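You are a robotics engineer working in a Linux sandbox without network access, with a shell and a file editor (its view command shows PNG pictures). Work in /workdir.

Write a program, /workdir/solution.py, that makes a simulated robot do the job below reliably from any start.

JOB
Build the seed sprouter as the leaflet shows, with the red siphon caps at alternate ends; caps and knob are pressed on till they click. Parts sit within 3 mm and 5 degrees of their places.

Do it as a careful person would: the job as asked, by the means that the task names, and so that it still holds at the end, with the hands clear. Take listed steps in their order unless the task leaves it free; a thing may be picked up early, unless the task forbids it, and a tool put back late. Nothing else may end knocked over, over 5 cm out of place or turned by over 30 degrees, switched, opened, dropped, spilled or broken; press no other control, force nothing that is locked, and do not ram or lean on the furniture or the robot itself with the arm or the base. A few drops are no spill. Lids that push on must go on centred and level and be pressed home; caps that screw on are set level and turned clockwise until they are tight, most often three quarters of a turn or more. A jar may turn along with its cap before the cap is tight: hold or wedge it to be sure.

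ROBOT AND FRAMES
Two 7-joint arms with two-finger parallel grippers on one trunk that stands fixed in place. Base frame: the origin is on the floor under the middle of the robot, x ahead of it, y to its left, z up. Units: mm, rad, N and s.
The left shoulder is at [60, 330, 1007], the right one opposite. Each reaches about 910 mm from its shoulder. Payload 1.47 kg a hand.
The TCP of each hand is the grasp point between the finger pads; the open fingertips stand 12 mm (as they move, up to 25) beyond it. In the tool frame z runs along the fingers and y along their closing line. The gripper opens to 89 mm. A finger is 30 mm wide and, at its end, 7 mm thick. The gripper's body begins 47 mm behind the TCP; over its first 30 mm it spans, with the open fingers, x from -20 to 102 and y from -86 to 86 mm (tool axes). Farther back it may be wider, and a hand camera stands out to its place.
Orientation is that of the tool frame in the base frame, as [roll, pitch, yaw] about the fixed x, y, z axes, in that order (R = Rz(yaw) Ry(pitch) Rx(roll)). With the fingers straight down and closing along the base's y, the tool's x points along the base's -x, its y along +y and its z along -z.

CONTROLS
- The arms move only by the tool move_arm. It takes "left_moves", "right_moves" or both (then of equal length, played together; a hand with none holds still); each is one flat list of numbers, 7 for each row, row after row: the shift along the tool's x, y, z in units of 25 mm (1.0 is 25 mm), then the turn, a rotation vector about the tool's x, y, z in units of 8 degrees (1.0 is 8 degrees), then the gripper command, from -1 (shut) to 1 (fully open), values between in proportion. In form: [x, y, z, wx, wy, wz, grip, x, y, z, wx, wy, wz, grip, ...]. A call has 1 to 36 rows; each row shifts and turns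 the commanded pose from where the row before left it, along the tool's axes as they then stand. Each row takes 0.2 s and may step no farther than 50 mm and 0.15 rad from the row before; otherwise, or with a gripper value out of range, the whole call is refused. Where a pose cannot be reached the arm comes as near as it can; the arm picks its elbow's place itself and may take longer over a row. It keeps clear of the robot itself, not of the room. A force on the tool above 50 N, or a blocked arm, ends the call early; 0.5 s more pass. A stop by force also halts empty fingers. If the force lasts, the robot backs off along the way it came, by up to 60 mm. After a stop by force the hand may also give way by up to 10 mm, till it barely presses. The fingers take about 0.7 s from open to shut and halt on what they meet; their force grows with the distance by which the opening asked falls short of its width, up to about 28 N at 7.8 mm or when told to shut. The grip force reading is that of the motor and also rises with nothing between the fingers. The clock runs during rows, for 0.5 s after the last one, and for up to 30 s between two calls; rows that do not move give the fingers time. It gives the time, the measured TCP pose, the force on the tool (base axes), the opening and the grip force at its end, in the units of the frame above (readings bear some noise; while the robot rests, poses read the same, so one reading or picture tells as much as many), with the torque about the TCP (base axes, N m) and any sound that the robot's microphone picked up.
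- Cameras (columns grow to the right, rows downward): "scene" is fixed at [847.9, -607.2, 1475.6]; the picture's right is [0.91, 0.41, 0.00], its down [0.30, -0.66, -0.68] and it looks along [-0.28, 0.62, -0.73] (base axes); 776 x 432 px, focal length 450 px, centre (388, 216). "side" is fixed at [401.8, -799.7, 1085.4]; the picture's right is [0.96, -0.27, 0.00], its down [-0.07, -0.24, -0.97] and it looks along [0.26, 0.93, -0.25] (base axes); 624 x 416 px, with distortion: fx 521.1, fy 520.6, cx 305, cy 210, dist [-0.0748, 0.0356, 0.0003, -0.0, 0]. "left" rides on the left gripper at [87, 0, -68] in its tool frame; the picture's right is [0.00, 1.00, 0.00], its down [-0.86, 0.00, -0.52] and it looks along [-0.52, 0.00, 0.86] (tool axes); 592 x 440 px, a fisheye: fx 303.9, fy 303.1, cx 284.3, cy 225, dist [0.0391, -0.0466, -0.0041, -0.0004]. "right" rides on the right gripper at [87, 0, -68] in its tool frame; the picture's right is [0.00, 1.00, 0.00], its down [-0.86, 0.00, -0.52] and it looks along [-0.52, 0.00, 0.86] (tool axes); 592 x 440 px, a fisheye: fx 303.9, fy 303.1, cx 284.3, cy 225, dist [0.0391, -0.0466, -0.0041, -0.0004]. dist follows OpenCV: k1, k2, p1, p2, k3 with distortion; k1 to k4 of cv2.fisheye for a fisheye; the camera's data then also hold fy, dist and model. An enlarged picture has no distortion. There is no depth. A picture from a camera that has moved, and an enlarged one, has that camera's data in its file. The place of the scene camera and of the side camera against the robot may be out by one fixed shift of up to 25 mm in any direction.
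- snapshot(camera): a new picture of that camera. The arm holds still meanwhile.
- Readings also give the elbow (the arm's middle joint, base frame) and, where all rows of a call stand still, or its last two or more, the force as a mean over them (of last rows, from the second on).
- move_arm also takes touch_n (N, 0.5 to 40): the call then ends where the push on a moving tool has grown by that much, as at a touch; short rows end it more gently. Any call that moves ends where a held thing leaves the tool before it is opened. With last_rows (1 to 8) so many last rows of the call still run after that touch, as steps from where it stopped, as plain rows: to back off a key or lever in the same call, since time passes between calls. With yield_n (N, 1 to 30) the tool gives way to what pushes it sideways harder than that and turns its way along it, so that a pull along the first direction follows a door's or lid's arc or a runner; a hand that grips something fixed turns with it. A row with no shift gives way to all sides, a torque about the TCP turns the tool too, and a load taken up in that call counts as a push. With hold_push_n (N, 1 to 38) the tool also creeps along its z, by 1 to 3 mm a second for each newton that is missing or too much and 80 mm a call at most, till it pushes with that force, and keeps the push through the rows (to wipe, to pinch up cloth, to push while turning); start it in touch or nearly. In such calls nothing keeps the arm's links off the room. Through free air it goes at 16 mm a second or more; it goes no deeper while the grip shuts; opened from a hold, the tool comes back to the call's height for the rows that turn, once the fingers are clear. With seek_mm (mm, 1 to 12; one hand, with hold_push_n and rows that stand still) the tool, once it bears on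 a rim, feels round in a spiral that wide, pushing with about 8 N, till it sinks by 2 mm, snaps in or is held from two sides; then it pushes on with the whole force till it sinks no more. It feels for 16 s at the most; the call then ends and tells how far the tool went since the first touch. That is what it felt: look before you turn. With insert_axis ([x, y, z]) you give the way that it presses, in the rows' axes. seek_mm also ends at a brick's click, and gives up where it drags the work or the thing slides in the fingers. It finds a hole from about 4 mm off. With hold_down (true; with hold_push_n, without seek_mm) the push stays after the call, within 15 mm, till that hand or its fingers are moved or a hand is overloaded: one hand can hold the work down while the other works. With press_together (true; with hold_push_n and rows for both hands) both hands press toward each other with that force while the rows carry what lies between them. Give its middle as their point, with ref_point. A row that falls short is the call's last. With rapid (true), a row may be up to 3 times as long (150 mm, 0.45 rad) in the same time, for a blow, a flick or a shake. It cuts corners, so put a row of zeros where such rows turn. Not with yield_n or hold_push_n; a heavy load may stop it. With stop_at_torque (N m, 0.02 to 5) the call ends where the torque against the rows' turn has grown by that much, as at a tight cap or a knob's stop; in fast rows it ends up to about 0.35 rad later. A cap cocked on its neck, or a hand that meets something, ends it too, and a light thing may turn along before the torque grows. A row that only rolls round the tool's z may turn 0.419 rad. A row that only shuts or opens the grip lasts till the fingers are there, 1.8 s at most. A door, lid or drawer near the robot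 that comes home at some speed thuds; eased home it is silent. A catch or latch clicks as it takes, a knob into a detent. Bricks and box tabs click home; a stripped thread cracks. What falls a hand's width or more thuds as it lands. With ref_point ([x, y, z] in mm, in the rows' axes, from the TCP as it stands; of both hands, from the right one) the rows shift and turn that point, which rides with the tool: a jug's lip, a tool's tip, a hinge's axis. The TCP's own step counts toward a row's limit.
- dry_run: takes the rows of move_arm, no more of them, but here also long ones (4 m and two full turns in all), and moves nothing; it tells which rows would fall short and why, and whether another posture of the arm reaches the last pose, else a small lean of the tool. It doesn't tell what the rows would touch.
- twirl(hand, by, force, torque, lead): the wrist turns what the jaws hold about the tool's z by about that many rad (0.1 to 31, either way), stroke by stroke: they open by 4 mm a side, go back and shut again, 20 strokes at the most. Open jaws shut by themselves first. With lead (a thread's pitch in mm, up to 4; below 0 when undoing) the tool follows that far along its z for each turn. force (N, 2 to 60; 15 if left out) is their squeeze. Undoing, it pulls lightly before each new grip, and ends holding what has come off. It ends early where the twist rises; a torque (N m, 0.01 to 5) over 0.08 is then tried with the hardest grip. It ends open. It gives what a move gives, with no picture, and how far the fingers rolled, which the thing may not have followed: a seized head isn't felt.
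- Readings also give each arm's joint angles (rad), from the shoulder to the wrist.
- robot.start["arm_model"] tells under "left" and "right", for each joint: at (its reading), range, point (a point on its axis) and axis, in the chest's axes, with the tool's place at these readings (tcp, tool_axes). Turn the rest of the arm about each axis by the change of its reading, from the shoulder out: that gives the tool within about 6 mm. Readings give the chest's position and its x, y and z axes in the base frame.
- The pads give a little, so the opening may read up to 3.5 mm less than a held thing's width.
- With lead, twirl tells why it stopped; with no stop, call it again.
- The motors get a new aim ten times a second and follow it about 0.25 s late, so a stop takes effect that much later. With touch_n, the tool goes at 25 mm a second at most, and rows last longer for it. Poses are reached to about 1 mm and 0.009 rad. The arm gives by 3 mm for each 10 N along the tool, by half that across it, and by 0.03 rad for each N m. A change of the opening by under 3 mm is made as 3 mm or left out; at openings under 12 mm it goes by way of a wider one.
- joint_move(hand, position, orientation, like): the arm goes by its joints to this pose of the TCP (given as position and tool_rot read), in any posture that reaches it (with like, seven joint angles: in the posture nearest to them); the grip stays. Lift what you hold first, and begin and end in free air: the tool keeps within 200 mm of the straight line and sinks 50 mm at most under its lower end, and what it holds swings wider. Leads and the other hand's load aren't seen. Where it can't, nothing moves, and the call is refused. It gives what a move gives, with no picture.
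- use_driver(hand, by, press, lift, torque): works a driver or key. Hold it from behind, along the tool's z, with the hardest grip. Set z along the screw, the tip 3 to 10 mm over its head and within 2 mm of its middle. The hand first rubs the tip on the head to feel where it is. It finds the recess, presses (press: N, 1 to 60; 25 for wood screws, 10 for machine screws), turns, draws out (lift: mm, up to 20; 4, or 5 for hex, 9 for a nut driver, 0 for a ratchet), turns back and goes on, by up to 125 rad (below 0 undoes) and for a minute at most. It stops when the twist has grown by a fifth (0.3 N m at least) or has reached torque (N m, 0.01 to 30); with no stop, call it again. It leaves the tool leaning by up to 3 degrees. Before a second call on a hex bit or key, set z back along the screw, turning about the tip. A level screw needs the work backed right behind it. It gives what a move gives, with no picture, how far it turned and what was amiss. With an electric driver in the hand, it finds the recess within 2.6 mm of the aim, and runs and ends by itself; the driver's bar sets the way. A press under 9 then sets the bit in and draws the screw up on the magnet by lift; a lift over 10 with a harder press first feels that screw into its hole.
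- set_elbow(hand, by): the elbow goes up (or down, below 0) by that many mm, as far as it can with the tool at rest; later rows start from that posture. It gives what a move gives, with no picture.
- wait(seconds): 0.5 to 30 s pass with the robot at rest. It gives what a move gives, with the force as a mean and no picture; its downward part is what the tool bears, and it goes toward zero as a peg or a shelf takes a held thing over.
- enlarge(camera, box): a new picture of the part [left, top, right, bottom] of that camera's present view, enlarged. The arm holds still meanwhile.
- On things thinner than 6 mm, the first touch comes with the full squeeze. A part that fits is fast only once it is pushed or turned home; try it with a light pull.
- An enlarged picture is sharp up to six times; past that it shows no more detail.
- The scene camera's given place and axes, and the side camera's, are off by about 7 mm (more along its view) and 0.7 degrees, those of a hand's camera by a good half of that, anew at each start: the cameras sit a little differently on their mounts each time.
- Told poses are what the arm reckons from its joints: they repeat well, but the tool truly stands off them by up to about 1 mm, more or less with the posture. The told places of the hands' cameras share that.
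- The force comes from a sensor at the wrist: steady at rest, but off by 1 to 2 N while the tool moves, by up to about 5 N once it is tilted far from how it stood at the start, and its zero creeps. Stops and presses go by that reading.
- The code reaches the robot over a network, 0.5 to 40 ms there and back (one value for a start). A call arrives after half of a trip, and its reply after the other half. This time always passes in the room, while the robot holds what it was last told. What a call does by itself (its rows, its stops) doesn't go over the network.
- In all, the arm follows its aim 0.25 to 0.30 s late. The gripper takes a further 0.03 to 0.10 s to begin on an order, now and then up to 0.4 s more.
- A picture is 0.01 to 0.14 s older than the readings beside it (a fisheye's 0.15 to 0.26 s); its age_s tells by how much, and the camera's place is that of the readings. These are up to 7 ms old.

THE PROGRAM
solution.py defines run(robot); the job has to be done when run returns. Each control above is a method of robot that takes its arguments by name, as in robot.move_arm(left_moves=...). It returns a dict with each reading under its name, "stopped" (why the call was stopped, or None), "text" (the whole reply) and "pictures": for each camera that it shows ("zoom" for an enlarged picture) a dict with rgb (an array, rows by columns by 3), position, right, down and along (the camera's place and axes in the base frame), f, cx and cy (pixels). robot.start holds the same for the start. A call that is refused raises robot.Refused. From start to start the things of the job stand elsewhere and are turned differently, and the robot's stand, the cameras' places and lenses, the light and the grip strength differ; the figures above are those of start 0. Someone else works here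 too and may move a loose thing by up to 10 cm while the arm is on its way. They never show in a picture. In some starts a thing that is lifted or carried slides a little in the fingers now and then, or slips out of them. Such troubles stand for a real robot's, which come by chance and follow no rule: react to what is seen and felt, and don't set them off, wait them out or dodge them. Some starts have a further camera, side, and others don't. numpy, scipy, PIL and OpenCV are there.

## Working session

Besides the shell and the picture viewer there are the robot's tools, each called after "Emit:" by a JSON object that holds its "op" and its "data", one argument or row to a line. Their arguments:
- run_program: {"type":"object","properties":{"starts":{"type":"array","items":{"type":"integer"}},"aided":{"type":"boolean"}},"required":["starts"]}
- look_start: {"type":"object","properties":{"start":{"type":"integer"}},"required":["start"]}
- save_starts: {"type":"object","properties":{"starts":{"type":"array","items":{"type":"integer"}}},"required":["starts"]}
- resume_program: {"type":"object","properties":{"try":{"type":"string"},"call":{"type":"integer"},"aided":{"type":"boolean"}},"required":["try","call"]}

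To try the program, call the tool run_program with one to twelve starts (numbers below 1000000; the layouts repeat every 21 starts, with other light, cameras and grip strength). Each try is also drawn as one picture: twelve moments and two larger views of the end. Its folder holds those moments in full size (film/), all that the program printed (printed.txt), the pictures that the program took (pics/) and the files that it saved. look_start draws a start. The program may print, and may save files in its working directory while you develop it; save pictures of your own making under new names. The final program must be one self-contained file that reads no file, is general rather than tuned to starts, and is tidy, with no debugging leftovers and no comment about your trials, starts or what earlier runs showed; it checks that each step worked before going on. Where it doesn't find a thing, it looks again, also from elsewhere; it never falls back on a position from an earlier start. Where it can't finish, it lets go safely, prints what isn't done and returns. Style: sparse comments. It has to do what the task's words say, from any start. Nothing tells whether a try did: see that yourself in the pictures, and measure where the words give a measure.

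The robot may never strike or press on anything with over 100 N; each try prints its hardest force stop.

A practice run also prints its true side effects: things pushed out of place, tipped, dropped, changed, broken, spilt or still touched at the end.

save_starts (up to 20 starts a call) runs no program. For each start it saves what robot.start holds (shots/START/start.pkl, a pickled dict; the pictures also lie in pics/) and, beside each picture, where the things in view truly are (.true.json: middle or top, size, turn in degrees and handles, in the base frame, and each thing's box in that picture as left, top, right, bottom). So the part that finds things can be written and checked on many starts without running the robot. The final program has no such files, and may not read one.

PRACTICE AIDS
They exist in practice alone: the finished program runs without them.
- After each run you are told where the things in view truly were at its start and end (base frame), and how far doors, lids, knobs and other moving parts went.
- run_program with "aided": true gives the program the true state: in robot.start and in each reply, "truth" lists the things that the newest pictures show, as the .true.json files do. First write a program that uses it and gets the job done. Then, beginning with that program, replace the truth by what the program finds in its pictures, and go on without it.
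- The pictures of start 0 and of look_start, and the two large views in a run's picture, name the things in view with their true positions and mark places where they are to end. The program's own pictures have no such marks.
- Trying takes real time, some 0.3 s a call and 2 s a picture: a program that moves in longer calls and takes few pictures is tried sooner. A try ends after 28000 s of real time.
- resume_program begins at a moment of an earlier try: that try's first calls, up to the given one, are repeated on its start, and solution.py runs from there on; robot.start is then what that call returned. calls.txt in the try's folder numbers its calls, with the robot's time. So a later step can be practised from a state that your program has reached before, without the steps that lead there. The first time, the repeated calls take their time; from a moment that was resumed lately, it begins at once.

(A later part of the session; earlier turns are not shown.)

```bash
cd /workdir; cat dev/g_job.py
```

```text
# The job.

OVERLOOKS = np.array([(-110, -340), (-10, -220), (-110, -80), (-110, 80), (0, 200), (-110, 340), (0, 450)])
DITHER = ((0, 0, 0), (0, 0, 0), (1.3, 0, 0), (-1.3, 0, 0), (0, 1.3, 0), (0, -1.3, 0))
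SLIDES = ((-5, 0, 0), (5, 0, 0), (-5, 0, 5), (0, 0, 5), (5, 0, 5))
GOOD_FIT, LIFT = 0.28, 15.0


class Job:
    def __init__(self, robot):
        self.robot = robot
        self.arms = [Arm(robot, "right"), Arm(robot, "left")]
        self.scene = Scene()
        self.done = []
        self.doubtful = []

    # Moving.

    def go(self, arm, T):
        if not arm.load and arm.gap > arm.opening + 20:
            arm.grip(arm.opening)
        way = self.scene.route(arm, T) if self.scene.board is not None else arm.sweep(arm.aim, T)
        if arm.follow(way):
            raise Trouble(f"the {arm.name} hand was stopped on its way")

    def go_home(self, arm):
        if np.linalg.norm(arm.aim[:3, 3] - arm.home[:3, 3]) > 20:
            try:
                self.go(arm, arm.home)
            except Trouble:
                if arm.stopped or arm.tcp[2, 3] < self.scene.skyline() + 70:
                    raise
                arm.unwind()
        if arm.skew.max() > 0.5:
            arm.unwind()

    def travel(self, arm, T):
        for other in self.arms:
            if other is not arm or arm.skew[[0, 2]].max() > 1.5 and not arm.load:
                self.go_home(other)
        self.go(arm, T)

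    def clear_pose(self, arm, *poses):
        """The pose nearest above one of those given in which the hand is in reach and well clear of things."""
        for T, rise in itertools.product(poses, range(0, 250, 10)):
            P = arm.within_reach(raised(T, rise))
            if arm.strain(P) < 1 and gaps(arm.volume(P), self.scene.obstacles(arm.load)).min() > 10:
                return P
        raise Trouble("there is no place to look from")

    def other(self, arm):
        return self.arms[arm is self.arms[0]]

    def nearer_arm(self, xy):
        return min(self.arms, key=lambda arm: np.linalg.norm(arm.shoulder[:2] - xy))

    # Looking.

    def overlook(self, xy):
        arm = self.nearer_arm(xy)
        R = hand_down(180, 31)
        arm.opening = OPEN
        self.travel(arm, arm.within_reach(pose((*xy, 1130) - R @ arm.mount[:3, 3], R)))
        if not arm.calibrated:
            arm.calibrated = arm.calibrate()
        return arm.look()

    def survey(self):
        """Looks the table over, twice if need be, and finds the stack and the parts that are still to be fitted."""
        scene, views = self.scene, []
        wanted = Counter([BASIN, *ORDER]) - Counter(self.done)
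        if scene.board is None:
            for arm in self.arms:
                self.go_home(arm)
            views = [self.overlook((600, 300)), self.overlook((600, -200))]
            scene.board = find_board(views)
        for places in (OVERLOOKS, OVERLOOKS[::-1] * (-1, 1) - (110, 70)):
            for x, y in places:
                xy = apply(scene.board, (x, y, 0))[:2]
                if all(np.linalg.norm(view.eye[:2] - xy) > 60 for view in views):
                    views.append(self.overlook(xy))
            if scene.stack:
                scene.top = find_stack(views, scene.stack[-1], scene.top)
            cloth = find_cloth(views, scene.board)
            found = find_parts(views, scene.board, cloth, wanted, scene.stack_box() if scene.stack else None)
            if scene.stack:
                kind = ORDER[len(self.done) - 1]
                found = find_fallen(views, kind, scene.top, scene.seats(kind)[0][2, 3], scene.stack_boxes()[1:]) + found
            if not wanted - Counter(fit.shape.kind for fit in found):
                break
        found.sort(key=lambda fit: (sum(np.linalg.norm(fit.pose[:2, 3] - xy) < 12 for xy in self.doubtful), -fit.score))
        scene.cloth = GRID[cloth]
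        scene.loose = [Part(fit.shape, fit.pose) for kind, count in wanted.items()
                       for fit in [fit for fit in found if fit.shape.kind is kind][:count]]
        note("survey", scene.board[:3, 3], [(f.shape.name, f.pose[:3, 3].round(), f.score) for f in found])  #dbg
        if not scene.holders:
            scene.holders = [(at_height(part.pose, scene.ground + 4), np.array([6.0, 38, 4]))
                             for part in scene.loose if part.shape is DIVIDER]
        if scene.stack and ORDER[len(self.done) - 1] is DIVIDER:
            self.search_lid()

    def search_lid(self):
        """Looks from close by for a divider on the lid, which doesn't show from afar."""
        scene = self.scene
        for lid in scene.nearest(LID):
            view = self.look_closely(self.nearer_arm(lid.centre[:2]), lid, hand_down(180, 20), margin=30)
            for fit in find_on_lid(view, lid.pose, scene.stack_boxes()):
                twins = [part for part in scene.nearest(DIVIDER) if np.linalg.norm((part.pose - fit.pose)[:2, 3]) < 35]
                scene.loose = [*scene.without(*twins).loose, Part(fit.shape, fit.pose)]

    def ground(self, arm):
        """The board's height as this arm knows it, and how uncertain that is."""
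        if arm.ground is None:
            return self.scene.ground, 1.3 if self.scene.stack else 2.5
        return arm.ground, 0.4

    def refit(self, arm, part, view):
        """Measures a loose part in a close picture."""
        shape, (ground, doubt) = part.shape, self.ground(arm)
        boxes = self.scene.loose_boxes(part) + self.scene.stack_boxes()
        if abs(part.pose[2, 3] - ground) > 7 or self.scene.carrier(part):
            ground, doubt = part.pose[2, 3], 3
        if shape.round and not part.known:
            fit = fit_round(view, shape.kind, part.pose[:2, 3], ground, doubt, boxes)
        elif tilt_of(part.pose) > 5 and not shape.round or self.scene.astray(part):
            fit = Fit([view], shape, part.pose, spread(8, 5, 4, 5), CLOSE, boxes)
        else:
            trust = spread(8, doubt, 0.5, 5 if len(shape.turns) < 3 else 0.5)
            fit = Fit([view], shape, flat(*part.pose[:2, 3], ground, yaw_of(part.pose)), trust, CLOSE, boxes)
        if fit.score < 0.6 and not (shape.round or shape is DIVIDER or part.known):
            fit = max(fit, fit_leaning([view], shape, part.pose, boxes, CLOSE), key=lambda fit: fit.score)
        note("refit", shape.name, fit.shape.kind.ways.index(fit.shape), fit.score, fit.count, fit.pose[:3, 3], offset(part.pose, fit.pose) * DEG, view=view, fit=fit)  #dbg
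        if fit.score < (GOOD_FIT if shape.round or shape is DIVIDER else 0.43):
            self.doubtful.append(part.pose[:2, 3])
            raise Trouble(f"the {shape.name} is not where it was seen")
        part.shape, part.pose = fit.shape, fit.pose
        if shape is TRAY and not part.known:
            sign = post_end(view, part.pose)
            note("post", sign)  #dbg
            part.known = abs(sign) > 0.12
            if sign < 0:
                part.pose = part.pose @ flat(0, 0, 0, np.pi)
        else:
            part.known = True

    def look_closely(self, arm, part, R, aside=0.0, margin=14.0):
        """A picture of a loose part from close by, with the hand's axes at R; of a stray divider from the side."""
        shape = part.shape
        top = part.centre + UP * shape.height / 2
        distance = 60 if shape.round else 85 if shape is DIVIDER else 125
        arm.opening = shape.opening if shape.round else 60 if shape is DIVIDER else OPEN
        sideways = 60 * self.scene.astray(part) * np.sign(R[:, 1] @ (top - arm.shoulder))
        back = aside + 12 * (not shape.round), sideways, distance
        self.travel(arm, self.clear_pose(arm, *(pose(top - axes @ back, axes) for axes in (R, hand_down(180, 20)))))
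        return arm.look(shape.corners(part.pose), margin)

    def look_at_stack(self, arm, near):
        """A picture from a place near a pose from which the stack's top shows past the load."""
        scene = self.scene
        rim = apply(scene.top, np.c_[outline(68, 48, 0, 0, 8, 6), np.full(28, scene.stack[-1].height)])
        best = -1, None
        for x, y, z in itertools.product((0, -40, -80, 40), (0, -60, 60, -120, 120), (0, 40)):
            T = raised(shifted(near, unit(near[:3, :2].T * (1, 1, 0)).T @ (x, y)), z)
            safe = not arm.load or not (x or y) or scene.over_board(T @ arm.held, 30)
            if safe and arm.strain(T) < 0.97 and gaps(arm.volume(T), scene.obstacles(arm.load)).min() > 8:
                view = arm.view(arm.lens, T)
                seen = view.shows(view.project(rim), 25) & ~view.hidden(rim, view.hand)
                best = max(best, (seen.mean() - np.linalg.norm((x, y, z)) / 400, T), key=lambda option: option[0])
        self.travel(arm, near if best[1] is None else best[1])
        return arm.look(rim, 10)

    def fit_top(self, arm, view):
        scene, (ground, doubt) = self.scene, self.ground(arm)
        guess = flat(*scene.top[:2, 3], ground + scene.stack_height(), yaw_of(scene.top))
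        fit = Fit([view], scene.stack[-1], guess, spread(5, doubt + 0.3, 0.3, 3), CLOSE[1:])
        note("stack", scene.stack[-1].name, fit.score, fit.count, fit.pose[:3, 3], offset(scene.top, fit.pose) * DEG, view=view, fit=fit)  #dbg
        if fit.score > 0.4:
            scene.top = flat(*fit.pose[:3, 3], yaw_of(fit.pose))
            if arm.axis is None or np.linalg.norm(arm.axis - scene.top[:2, 3]) > 6:
                arm.axis = scene.top[:2, 3] - scene.lean
            scene.lean = scene.top[:2, 3] - arm.axis
        return fit.score > 0.4

    def measure_load(self, arm, suspicious=False):
        """Measures how the held part sits between the pads; a small slide needs clear evidence."""
        shape = arm.load.shape
        if not arm.holds(shape):
            raise Trouble(f"the {shape.name} slipped out of the fingers")
        guess, small = arm.tcp @ arm.held, shape.half[0] < 20
        view = arm.look(shape.corners(guess), 6) if small else arm.look()
        view.hand = hand_boxes(arm.tcp, shape.width - 1)
        pinch = pose((0, 0, 7 - TIP)) @ arm.held
        firm, loose = (seen_from(pinch, np.diag(np.r_[x, 0.4, z, np.radians([0.7, pitch, 0.7])] ** -2.0))
                       for x, z, pitch in ((0.7, 0.3, 0.8), (4, 4, 9)))
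        # In the shade of the pads a small part shows its outline, but not its colour.
        model = copy.copy(shape)
        model.colour = "any" if shape.round else shape.colour
        moved = [Fit([view], model, guess, loose, (10, 7, 5, 3, 1.5, 1))]
        moved += [Fit([view], model, guess, loose, (6, 4, 2, 1.5, 1), start=arm.tcp @ pose(slide) @ arm.held, tries=40)
                  for slide in SLIDES if small]
        fits = Fit([view], model, guess, firm, (2, 1.5, 1)), max(moved, key=lambda fit: fit.merit)
        for fit in fits: note("load", shape.name, fit.score, fit.merit, fit.count, arm.gap, offset(np.eye(4), pose((0, 0, 7 - TIP)) @ inv(arm.tcp) @ fit.pose @ inv(arm.held) @ pose((0, 0, TIP - 7))) * DEG, view=view, fit=fit)  #dbg
        if shape.kind is not DIVIDER and max(fit.score for fit in fits) < 0.22:
            raise Trouble(f"the {shape.name} is not held as planned")
        slid = fits[1].merit > fits[0].merit * (1 if suspicious else 1.2) + 2
        if slid: note("SLID")  #dbg
        arm.held = inv(arm.tcp) @ fits[int(slid)].pose

    # Taking up and putting down.

    def grasp(self, arm, part, G):
        """Pinches a part with the tool at G in its frame, and lifts it.

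        Beside a low part the fingers feel for the ground; beside cloth they creep in from the free side.
        """
        scene, shape, rise = self.scene, part.shape, 30
        note("take", shape.name, arm.name, 180 - tilt_of(part.pose @ G), (part.pose @ G)[:3, 3])  #dbg
        along = unit((part.pose @ G)[:3, 0] * (1, 1, 0))
        aside = 16 * along * np.sign(along @ scene.off_cloth(part))
        arm.opening = shape.width + 8 if aside.any() else shape.opening
        self.travel(arm, shifted(part.pose @ G, aside + UP * rise))
        view = arm.look() if shape.half[0] > 20 else arm.look(shape.corners(part.pose), 6)
        self.refit(arm, part, view)
        T = part.pose @ G
        arm.align(shifted(T, aside + UP * rise), 0.8)
        low = shape.round or shape in (LID, FLAT_DIVIDER)
        if arm.lower(rise - 8 * low, 6, 5):
            raise Trouble(f"the fingers did not come down beside the {shape.name}")
        if shape is FLAT_DIVIDER:
            arm.lower(18, 3, 1.5)
            arm.shift(-UP * 2.5)
        elif low:
            depth = lowest_tip(T) - part.pose[2, 3] - (LID.height if shape is LID else 0)
            if not arm.lower(depth + 19, 3, 1.5):
                raise Trouble(f"the {shape.name} does not rest where it seemed to")
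            felt = arm.tcp[2, 3] + depth - T[2, 3]
            note("felt", felt, part.pose[2, 3] + felt, arm.force)  #dbg
            if shape is CAP and scene.on_board(part) and abs(felt) < 6:
                arm.ground = part.pose[2, 3] + felt
                self.refit(arm, part, view)
            T = at_height(part.pose @ G, T[2, 3] + felt)
            for share in (1, 0) if aside.any() else (0,):
                arm.align(shifted(T, aside * share), 0.8, step=3)
        arm.grip(0)
        note("gripped", arm.gap, arm.force, offset(T, arm.tcp) * DEG)  #dbg
        if not arm.holds(shape):
            arm.grip(shape.opening)
            raise Trouble(f"the fingers missed the {shape.name}")
        miss = offset(arm.tcp, part.pose @ G)
        arm.load, arm.held = part, nudge(miss * (1, 0, 1, 0, 1, 0)) @ inv(G)
        if arm.follow([shifted(arm.aim, aside + UP * h) for h in (3, LIFT + 10 * (shape is DIVIDER))], step=10):
            raise Trouble(f"the {shape.name} did not come up")

    def prepare(self, part, targets, regrasp=True):
        """Gets a part ready to be brought to one of the targets; gives the arm, the grasp and the tool's last pose."""
        scene, looked, upright = self.scene, [], regrasp and part.shape.round
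        for attempt in range(16):
            effort, plan = (np.inf, None) if part.toppled and upright else scene.plan(part, targets, self.arms)
            arm, G, P, Q = plan or (self.nearer_arm(part.centre[:2]), None, None, None)
            if arm not in looked or not part.known:
                R = (P @ G)[:3, :3] if plan else hand_down(180, 20)
                self.refit(arm, part, self.look_closely(arm, part, R, 15 * (looked.count(arm) % 3)))
                looked.append(arm)
                continue
            if part.toppled and upright:
                self.tip(part)
                continue
            places = scene.handier_places(part, targets, self.arms, effort) if regrasp and targets and effort > REGRASP else []
            if places:
                self.move(part, places)
                regrasp, looked = False, []
            elif plan:
                return arm, inv(part.pose) @ P @ G, Q @ G
            elif regrasp and self.make_room(part) or self.drag(part, targets):
                looked = []
            else:
                break
        raise Trouble(f"no grasp serves for the {part.shape.name}")

    def placing(self, arm, targets):
        """The handiest of the poses that the held part may take."""
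        shape = arm.load.shape
        obstacles = self.scene.obstacles(arm.load)
        poses = [T @ S for T in targets for S in shape.turns]
        costs = [self.scene.effort(arm, T @ inv(arm.held), shape.opening, 45, obstacles) + 0.03 * (i // len(shape.turns))
                 for i, T in enumerate(poses)]
        if min(costs, default=np.inf) == np.inf:
            raise Trouble(f"the {shape.name} can't be set down as it is held")
        return poses[np.argmin(costs)]

    def let_go(self, arm, rise):
        shape = arm.load.shape
        arm.load = None
        arm.grip(shape.opening)
        arm.shift(UP * rise, step=10)

    def set_down(self, arm, T):
        """Lowers the held part until it touches the board, the tool ending in T, and lets it go."""
        part = arm.load
        arm.align(at_height(T, arm.tcp[2, 3]), 1.0)
        arm.lower(arm.tcp[2, 3] - T[2, 3] + 12)
        if arm.tcp[2, 3] > T[2, 3] + 10:
            self.scene.loose.append(Part(part.shape, T @ arm.held))
            raise Trouble(f"something is in the way of the {part.shape.name}")
        part.pose = arm.tcp @ arm.held
        note("put", part.pose[:3, 3], arm.force)  #dbg
        self.let_go(arm, 35)

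    def move(self, part, places, regrasp=False):
        arm, G, _ = self.prepare(part, places, regrasp)
        self.grasp(arm, part, G)
        Q = self.placing(arm, places)
        self.travel(arm, raised(Q @ inv(arm.held), LIFT))
        self.measure_load(arm)
        self.set_down(arm, Q @ inv(arm.held))
        return arm

    def put_aside(self, part, keep_off=()):
        """Brings a part to a free place on the board that suits the way it lies."""
        if not part.known:
            self.prepare(part, [], False)
        self.move(part, self.scene.resting_places(part, self.arms, keep_off=keep_off))

    def make_room(self, part):
        """Moves the nearest neighbour away from a part; tells whether there was one."""
        scene, box = self.scene, part.shape.box(part.pose)
        apart = {other: gaps([box], [other.shape.box(other.pose)])[0, 0] for other in scene.loose
                 if other is not part and other.shape is not DIVIDER}
        for other in sorted(apart, key=apart.get):
            places = scene.resting_places(other, self.arms, keep_off=[box]) if apart[other] < 50 else []
            if places and scene.plan(other, places, self.arms)[1]:
                self.move(other, places)
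                return True
        return False

    def drag(self, part, targets):
        """Slides a low part, under the shut fingers, to where they can get round it; tells whether that was tried."""
        plan = part.shape not in (*CONTAINERS, DIVIDER) and self.scene.dragging(part, targets, self.arms)
        if plan:
            arm, T, way = plan
            note("drag", arm.name, T[:3, 3], T[:3, 2], way)  #dbg
            arm.opening = 0
            self.travel(arm, raised(T, 25))
            arm.align(raised(T, 25), 1.5)
            arm.lower(35)
            arm.follow([shifted(arm.aim, v) for v in way[1:]], step=5.1, hold_push_n=5)
            arm.aim = raised(arm.tcp, -3)
            arm.shift(UP * 35, step=10)
            part.pose, part.known = shifted(part.pose, way[-1]), False
        return bool(plan)

    def tip(self, part):
        """Turns a cap or knob that isn't upright by a quarter, or brings it to a place where that can be done."""
        scene = self.scene
        plan = scene.on_board(part) and scene.tipping(part, self.arms)
        if plan:
            arm, A, B = plan
            self.grasp(arm, part, inv(part.pose) @ A)
            self.travel(arm, raised(B, LIFT))
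            self.set_down(arm, B)
        else:
            places = (T for T in scene.resting_places(part, self.arms, 24)
                      if scene.without(part).tipping(Part(part.shape, T), self.arms))
            self.move(part, list(itertools.islice(places, 4)))
        part.pose, part.known = flat(*part.centre[:2], scene.ground), False

    def hand_over(self, part):
        """Takes a divider that lies flat by its edges and passes it to the other hand; gives that hand."""
        giver, G, _ = self.prepare(part, [])
        # A grip in the middle leaves no room for the other hand.
        if abs(G[1, 3]) < 14:
            self.put_aside(part)
            giver, G, _ = self.prepare(part, [])
        taker = self.other(giver)
        self.grasp(giver, part, G)
        self.measure_load(giver, True)
        A, D, G = self.scene.meeting(giver, taker)
        self.travel(giver, A)
        taker.opening = DIVIDER.opening + 4
        self.go(taker, A @ D @ G @ pose(-UP * 45))
        guess = giver.tcp @ D
        fit = Fit([taker.look(DIVIDER.corners(guess), 8)], DIVIDER, guess, spread(2, 2, 3, 3), CLOSE[1:],
                  hand_boxes(giver.tcp, giver.gap))
        note("offered", fit.score, fit.count, offset(guess, fit.pose) * DEG, view=taker.look(DIVIDER.corners(guess), 8), fit=fit)  #dbg
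        B = (fit.pose if fit.score > GOOD_FIT else guess) @ G
        taker.align(B @ pose(-UP * 20))
        if not giver.holds(FLAT_DIVIDER) or taker.follow([taker.aim @ pose(UP * 20)], step=4, touch_n=5):
            taker.follow([taker.aim @ pose(-UP * 45)], step=10)
            raise Trouble("the divider was not passed on")
        taker.grip(0)
        part.shape, part.pose = DIVIDER, B @ inv(G)
        taker.load, taker.held, giver.load = part, inv(G), None
        giver.grip(FLAT_DIVIDER.opening)
        giver.follow([giver.aim @ pose(-UP * 50)], step=10)
        self.measure_load(taker, True)
        return taker

    # Fitting.

    def insert(self, arm, T, hover):
        """Lowers the held part onto its seat, the tool ending in T; tells whether it went home."""
        shape = arm.load.shape
        # A divider stays once it is in its slots: if it sticks there, lifting it would lift the tray.
        entry, depth = {CAP: (15, 3.5), DIVIDER: (34, 18), KNOB: (15, 3.5)}.get(shape, (10, 2))
        self.travel(arm, raised(T, hover))
        arm.align(raised(T, hover), 1.0)
        if not arm.holds(shape) or arm.lower(hover - entry, 5, 5):
            return False
        arm.align(raised(T, entry))
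        arm.heard = ""

        def seated():
            return arm.tcp[2, 3] - T[2, 3] < depth

        def clicked():
            return "snap" in arm.heard or "click" in arm.heard

        touched = arm.lower(entry + 7, 4, 1.5)
        note("touch", shape.name, arm.tcp[:3, 3] - T[:3, 3], arm.force)  #dbg
        if not (touched and (seated() or shape is not DIVIDER and arm.press(12 if shape.round else 5, seated))):
            return False
        home = not shape.round or arm.press(34, clicked)
        note("pressed", shape.name, home, arm.tcp[:3, 3] - T[:3, 3], arm.force)  #dbg
        return home

    def tamp(self, arm, seat):
        """Feels with one fingertip which end of a divider sticks up, and presses that end down."""
        top, clear = seat[2, 3] + DIVIDER.height, arm.aim[2, 3]

        def push(y, force):
            arm.shift((apply(seat, (0, y, 0)) - apply(arm.tcp, (0, arm.gap / 2 + 4, TIP))) * (1, 1, 0))
            arm.lower(lowest_tip(arm.aim) - top + 8, force)
            height = lowest_tip(arm.tcp) - top
            note("tamped", y, force, height, arm.force)  #dbg
            arm.follow([at_height(arm.aim, clear)], step=10)
            return height

        for _ in range(4):
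            height, y = max((push(y, 2), y) for y in (-22, 22))
            if height < 2:
                return
            push(y, 14)
        raise Trouble("the divider sticks in its slots")

    def fit_on(self, arm, seen):
        """Sets the held part in its place on the stack, which the arm may just have seen; gives that place."""
        scene, shape = self.scene, arm.load.shape
        hover = {CAP: 45, DIVIDER: 48, KNOB: 28}.get(shape, 30)
        for attempt, dither in enumerate(DITHER):
            Q = self.placing(arm, scene.seats(shape))
            seat, above = inv(scene.top) @ Q, raised(Q @ inv(arm.held), hover)
            if seen and not attempt:
                self.travel(arm, above)
            elif not self.fit_top(arm, self.look_at_stack(arm, above)):
                raise Trouble("the stack is not where it was seen")
            self.measure_load(arm, attempt > 0)
            Q = scene.top @ seat
            T = Q @ inv(arm.held) @ pose(dither)
            if self.insert(arm, T, hover) and arm.holds(shape):
                if shape in (*STACKED, KNOB):
                    plumb = -np.clip(scene.lean, -len(scene.stack), len(scene.stack))
                    note("plumb", plumb)  #dbg
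                    Q, scene.lean = shifted(Q, (*plumb, 0)), scene.lean + plumb
                    with contextlib.suppress(Trouble):
                        arm.align(at_height(Q @ inv(arm.held), arm.tcp[2, 3]), 0.4)
                stuck = shape is DIVIDER and arm.tcp[2, 3] > T[2, 3] + 1
                self.let_go(arm, hover)
                if stuck:
                    self.tamp(arm, Q)
                return Q
            note("RETRY")  #dbg
            arm.follow([at_height(arm.aim, T[2, 3] + hover)], step=10)
        raise Trouble(f"the {shape.name} does not go home")

    def check(self, arm, part):
        """Looks whether a part that was let go has stayed on its seat, and notes where it is if not."""
        scene, shape, seat = self.scene, part.shape, part.pose
        before = scene.top, scene.stack
        if shape in STACKED:
            scene.top, scene.stack = seat, [*scene.stack, shape]
            boxes, trust, limit = [], spread(3, 3, 3, 3), 2.8
        else:
            boxes, trust, limit = scene.stack_boxes()[1:], spread(2, 1.5, 1, 1), 4.5
        for rise in (20, 60):
            view = self.look_at_stack(arm, raised(arm.aim, rise))
            fit = Fit([view], shape, seat, trust, CLOSE[2:], boxes)
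            note("check", shape.name, fit.score, fit.count, offset(seat, fit.pose) * DEG, view=view, fit=fit)  #dbg
            if fit.score > 0.2 and max(fit.pose[2, 3] - seat[2, 3], tilt_of(fit.pose)) < limit:
                return True
        scene.top, scene.stack = before
        if fit.score < GOOD_FIT:
            raise Trouble(f"the {shape.name} did not stay in its place")
        part.pose = fit.pose
        return False

    # The steps.

    def pick_out(self):
        """Puts caps and knobs that have fallen into other loose parts back on the board."""
        for part in self.scene.loose:
            if part.shape.round and self.scene.carrier(part):
                self.put_aside(part)

    def set_up_basin(self):
        scene = self.scene
        basin = next((part for part in scene.loose if part.shape is BASIN), None)
        if not basin:
            raise Trouble("the drip basin is not in sight")
        site, in_way = scene.building_site(basin, self.arms)
        for part in in_way:
            self.put_aside(part, [BASIN.box(site)])
        arm = self.move(basin, [site], True)
        self.refit(arm, basin, self.look_closely(arm, basin, arm.aim[:3, :3]))
        if tilt_of(basin.pose) > 3 or np.linalg.norm(basin.pose[:2, 3] - site[:2, 3]) > 15:
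            raise Trouble("the drip basin does not stand in its place")
        scene.loose.remove(basin)
        scene.board = at_height(scene.board, basin.pose[2, 3] - BOARD.height)
        scene.stack, scene.top = [BASIN], flat(*basin.pose[:3, 3], yaw_of(basin.pose))

    def add(self, shape):
        scene = self.scene
        part = next(iter(scene.nearest(shape)), None)
        if not part:
            raise Trouble(f"no {shape.name} is in sight")
        for _ in range(2):
            if part.shape is FLAT_DIVIDER:
                arm, seen = self.hand_over(part), False
            else:
                arm, G, T = self.prepare(part, scene.seats(shape))
                seen = shape in STACKED and self.fit_top(arm, self.look_at_stack(arm, raised(T, 60)))
                self.grasp(arm, part, G)
            part.pose = self.fit_on(arm, seen)
            scene.loose.remove(part)
            if self.check(arm, part):
                scene.divided = shape in (DIVIDER, CAP)
                return
            scene.loose.append(part)
        raise Trouble(f"the {shape.name} does not stay in its place")

    def put_away(self, arm):
        """Frees a hand of its load, wherever that sits between the fingers, just above the board."""
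        with contextlib.suppress(Trouble):
            Q = self.placing(arm, self.scene.resting_places(arm.load, [arm], 12))
            self.travel(arm, raised(Q @ inv(arm.held), 25))
        arm.lower(lowest_tip(arm.tcp) - self.scene.ground + 8)
        self.let_go(arm, 35)

    def free_hands(self):
        for arm in self.arms:
            if arm.gap < 1.2:
                arm.load = None
            with contextlib.suppress(Trouble):
                if arm.aim[2, 3] < 1000:
                    arm.follow([arm.within_reach(raised(arm.aim, 40))], step=10)
            if arm.load:
                self.put_away(arm)

    def build(self):
        steps = [BASIN, *ORDER]
        failures, known = 0, False
        while len(self.done) < len(steps):
            shape = steps[len(self.done)]
            try:
                if not known:
                    self.free_hands()
                    self.survey()
                known = False
                self.pick_out()
                if shape is BASIN:
                    self.set_up_basin()
                else:
                    self.add(shape)
                self.done.append(shape)
                self.scene.failed, failures, known = [], 0, True
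            except (Trouble, self.robot.Refused) as trouble:
                note("TROUBLE", trouble)  #dbg
                print("trouble:", trouble)  #dbg
                self.scene.failed += [arm.aim for arm in self.arms]
                failures += 1
                if failures > 8:
                    left = ", ".join(shape.name for shape in steps[len(self.done):])
                    print(f"Stopped, as {trouble}. Not fitted: {left}.")
                    return

    def withdraw(self):
        for step in (self.free_hands, self.free_hands, *(functools.partial(self.go_home, arm) for arm in self.arms)):
            with contextlib.suppress(Trouble, self.robot.Refused):
                step()


def run(robot):
    job = Job(robot)
    job.build()
    job.withdraw()
```

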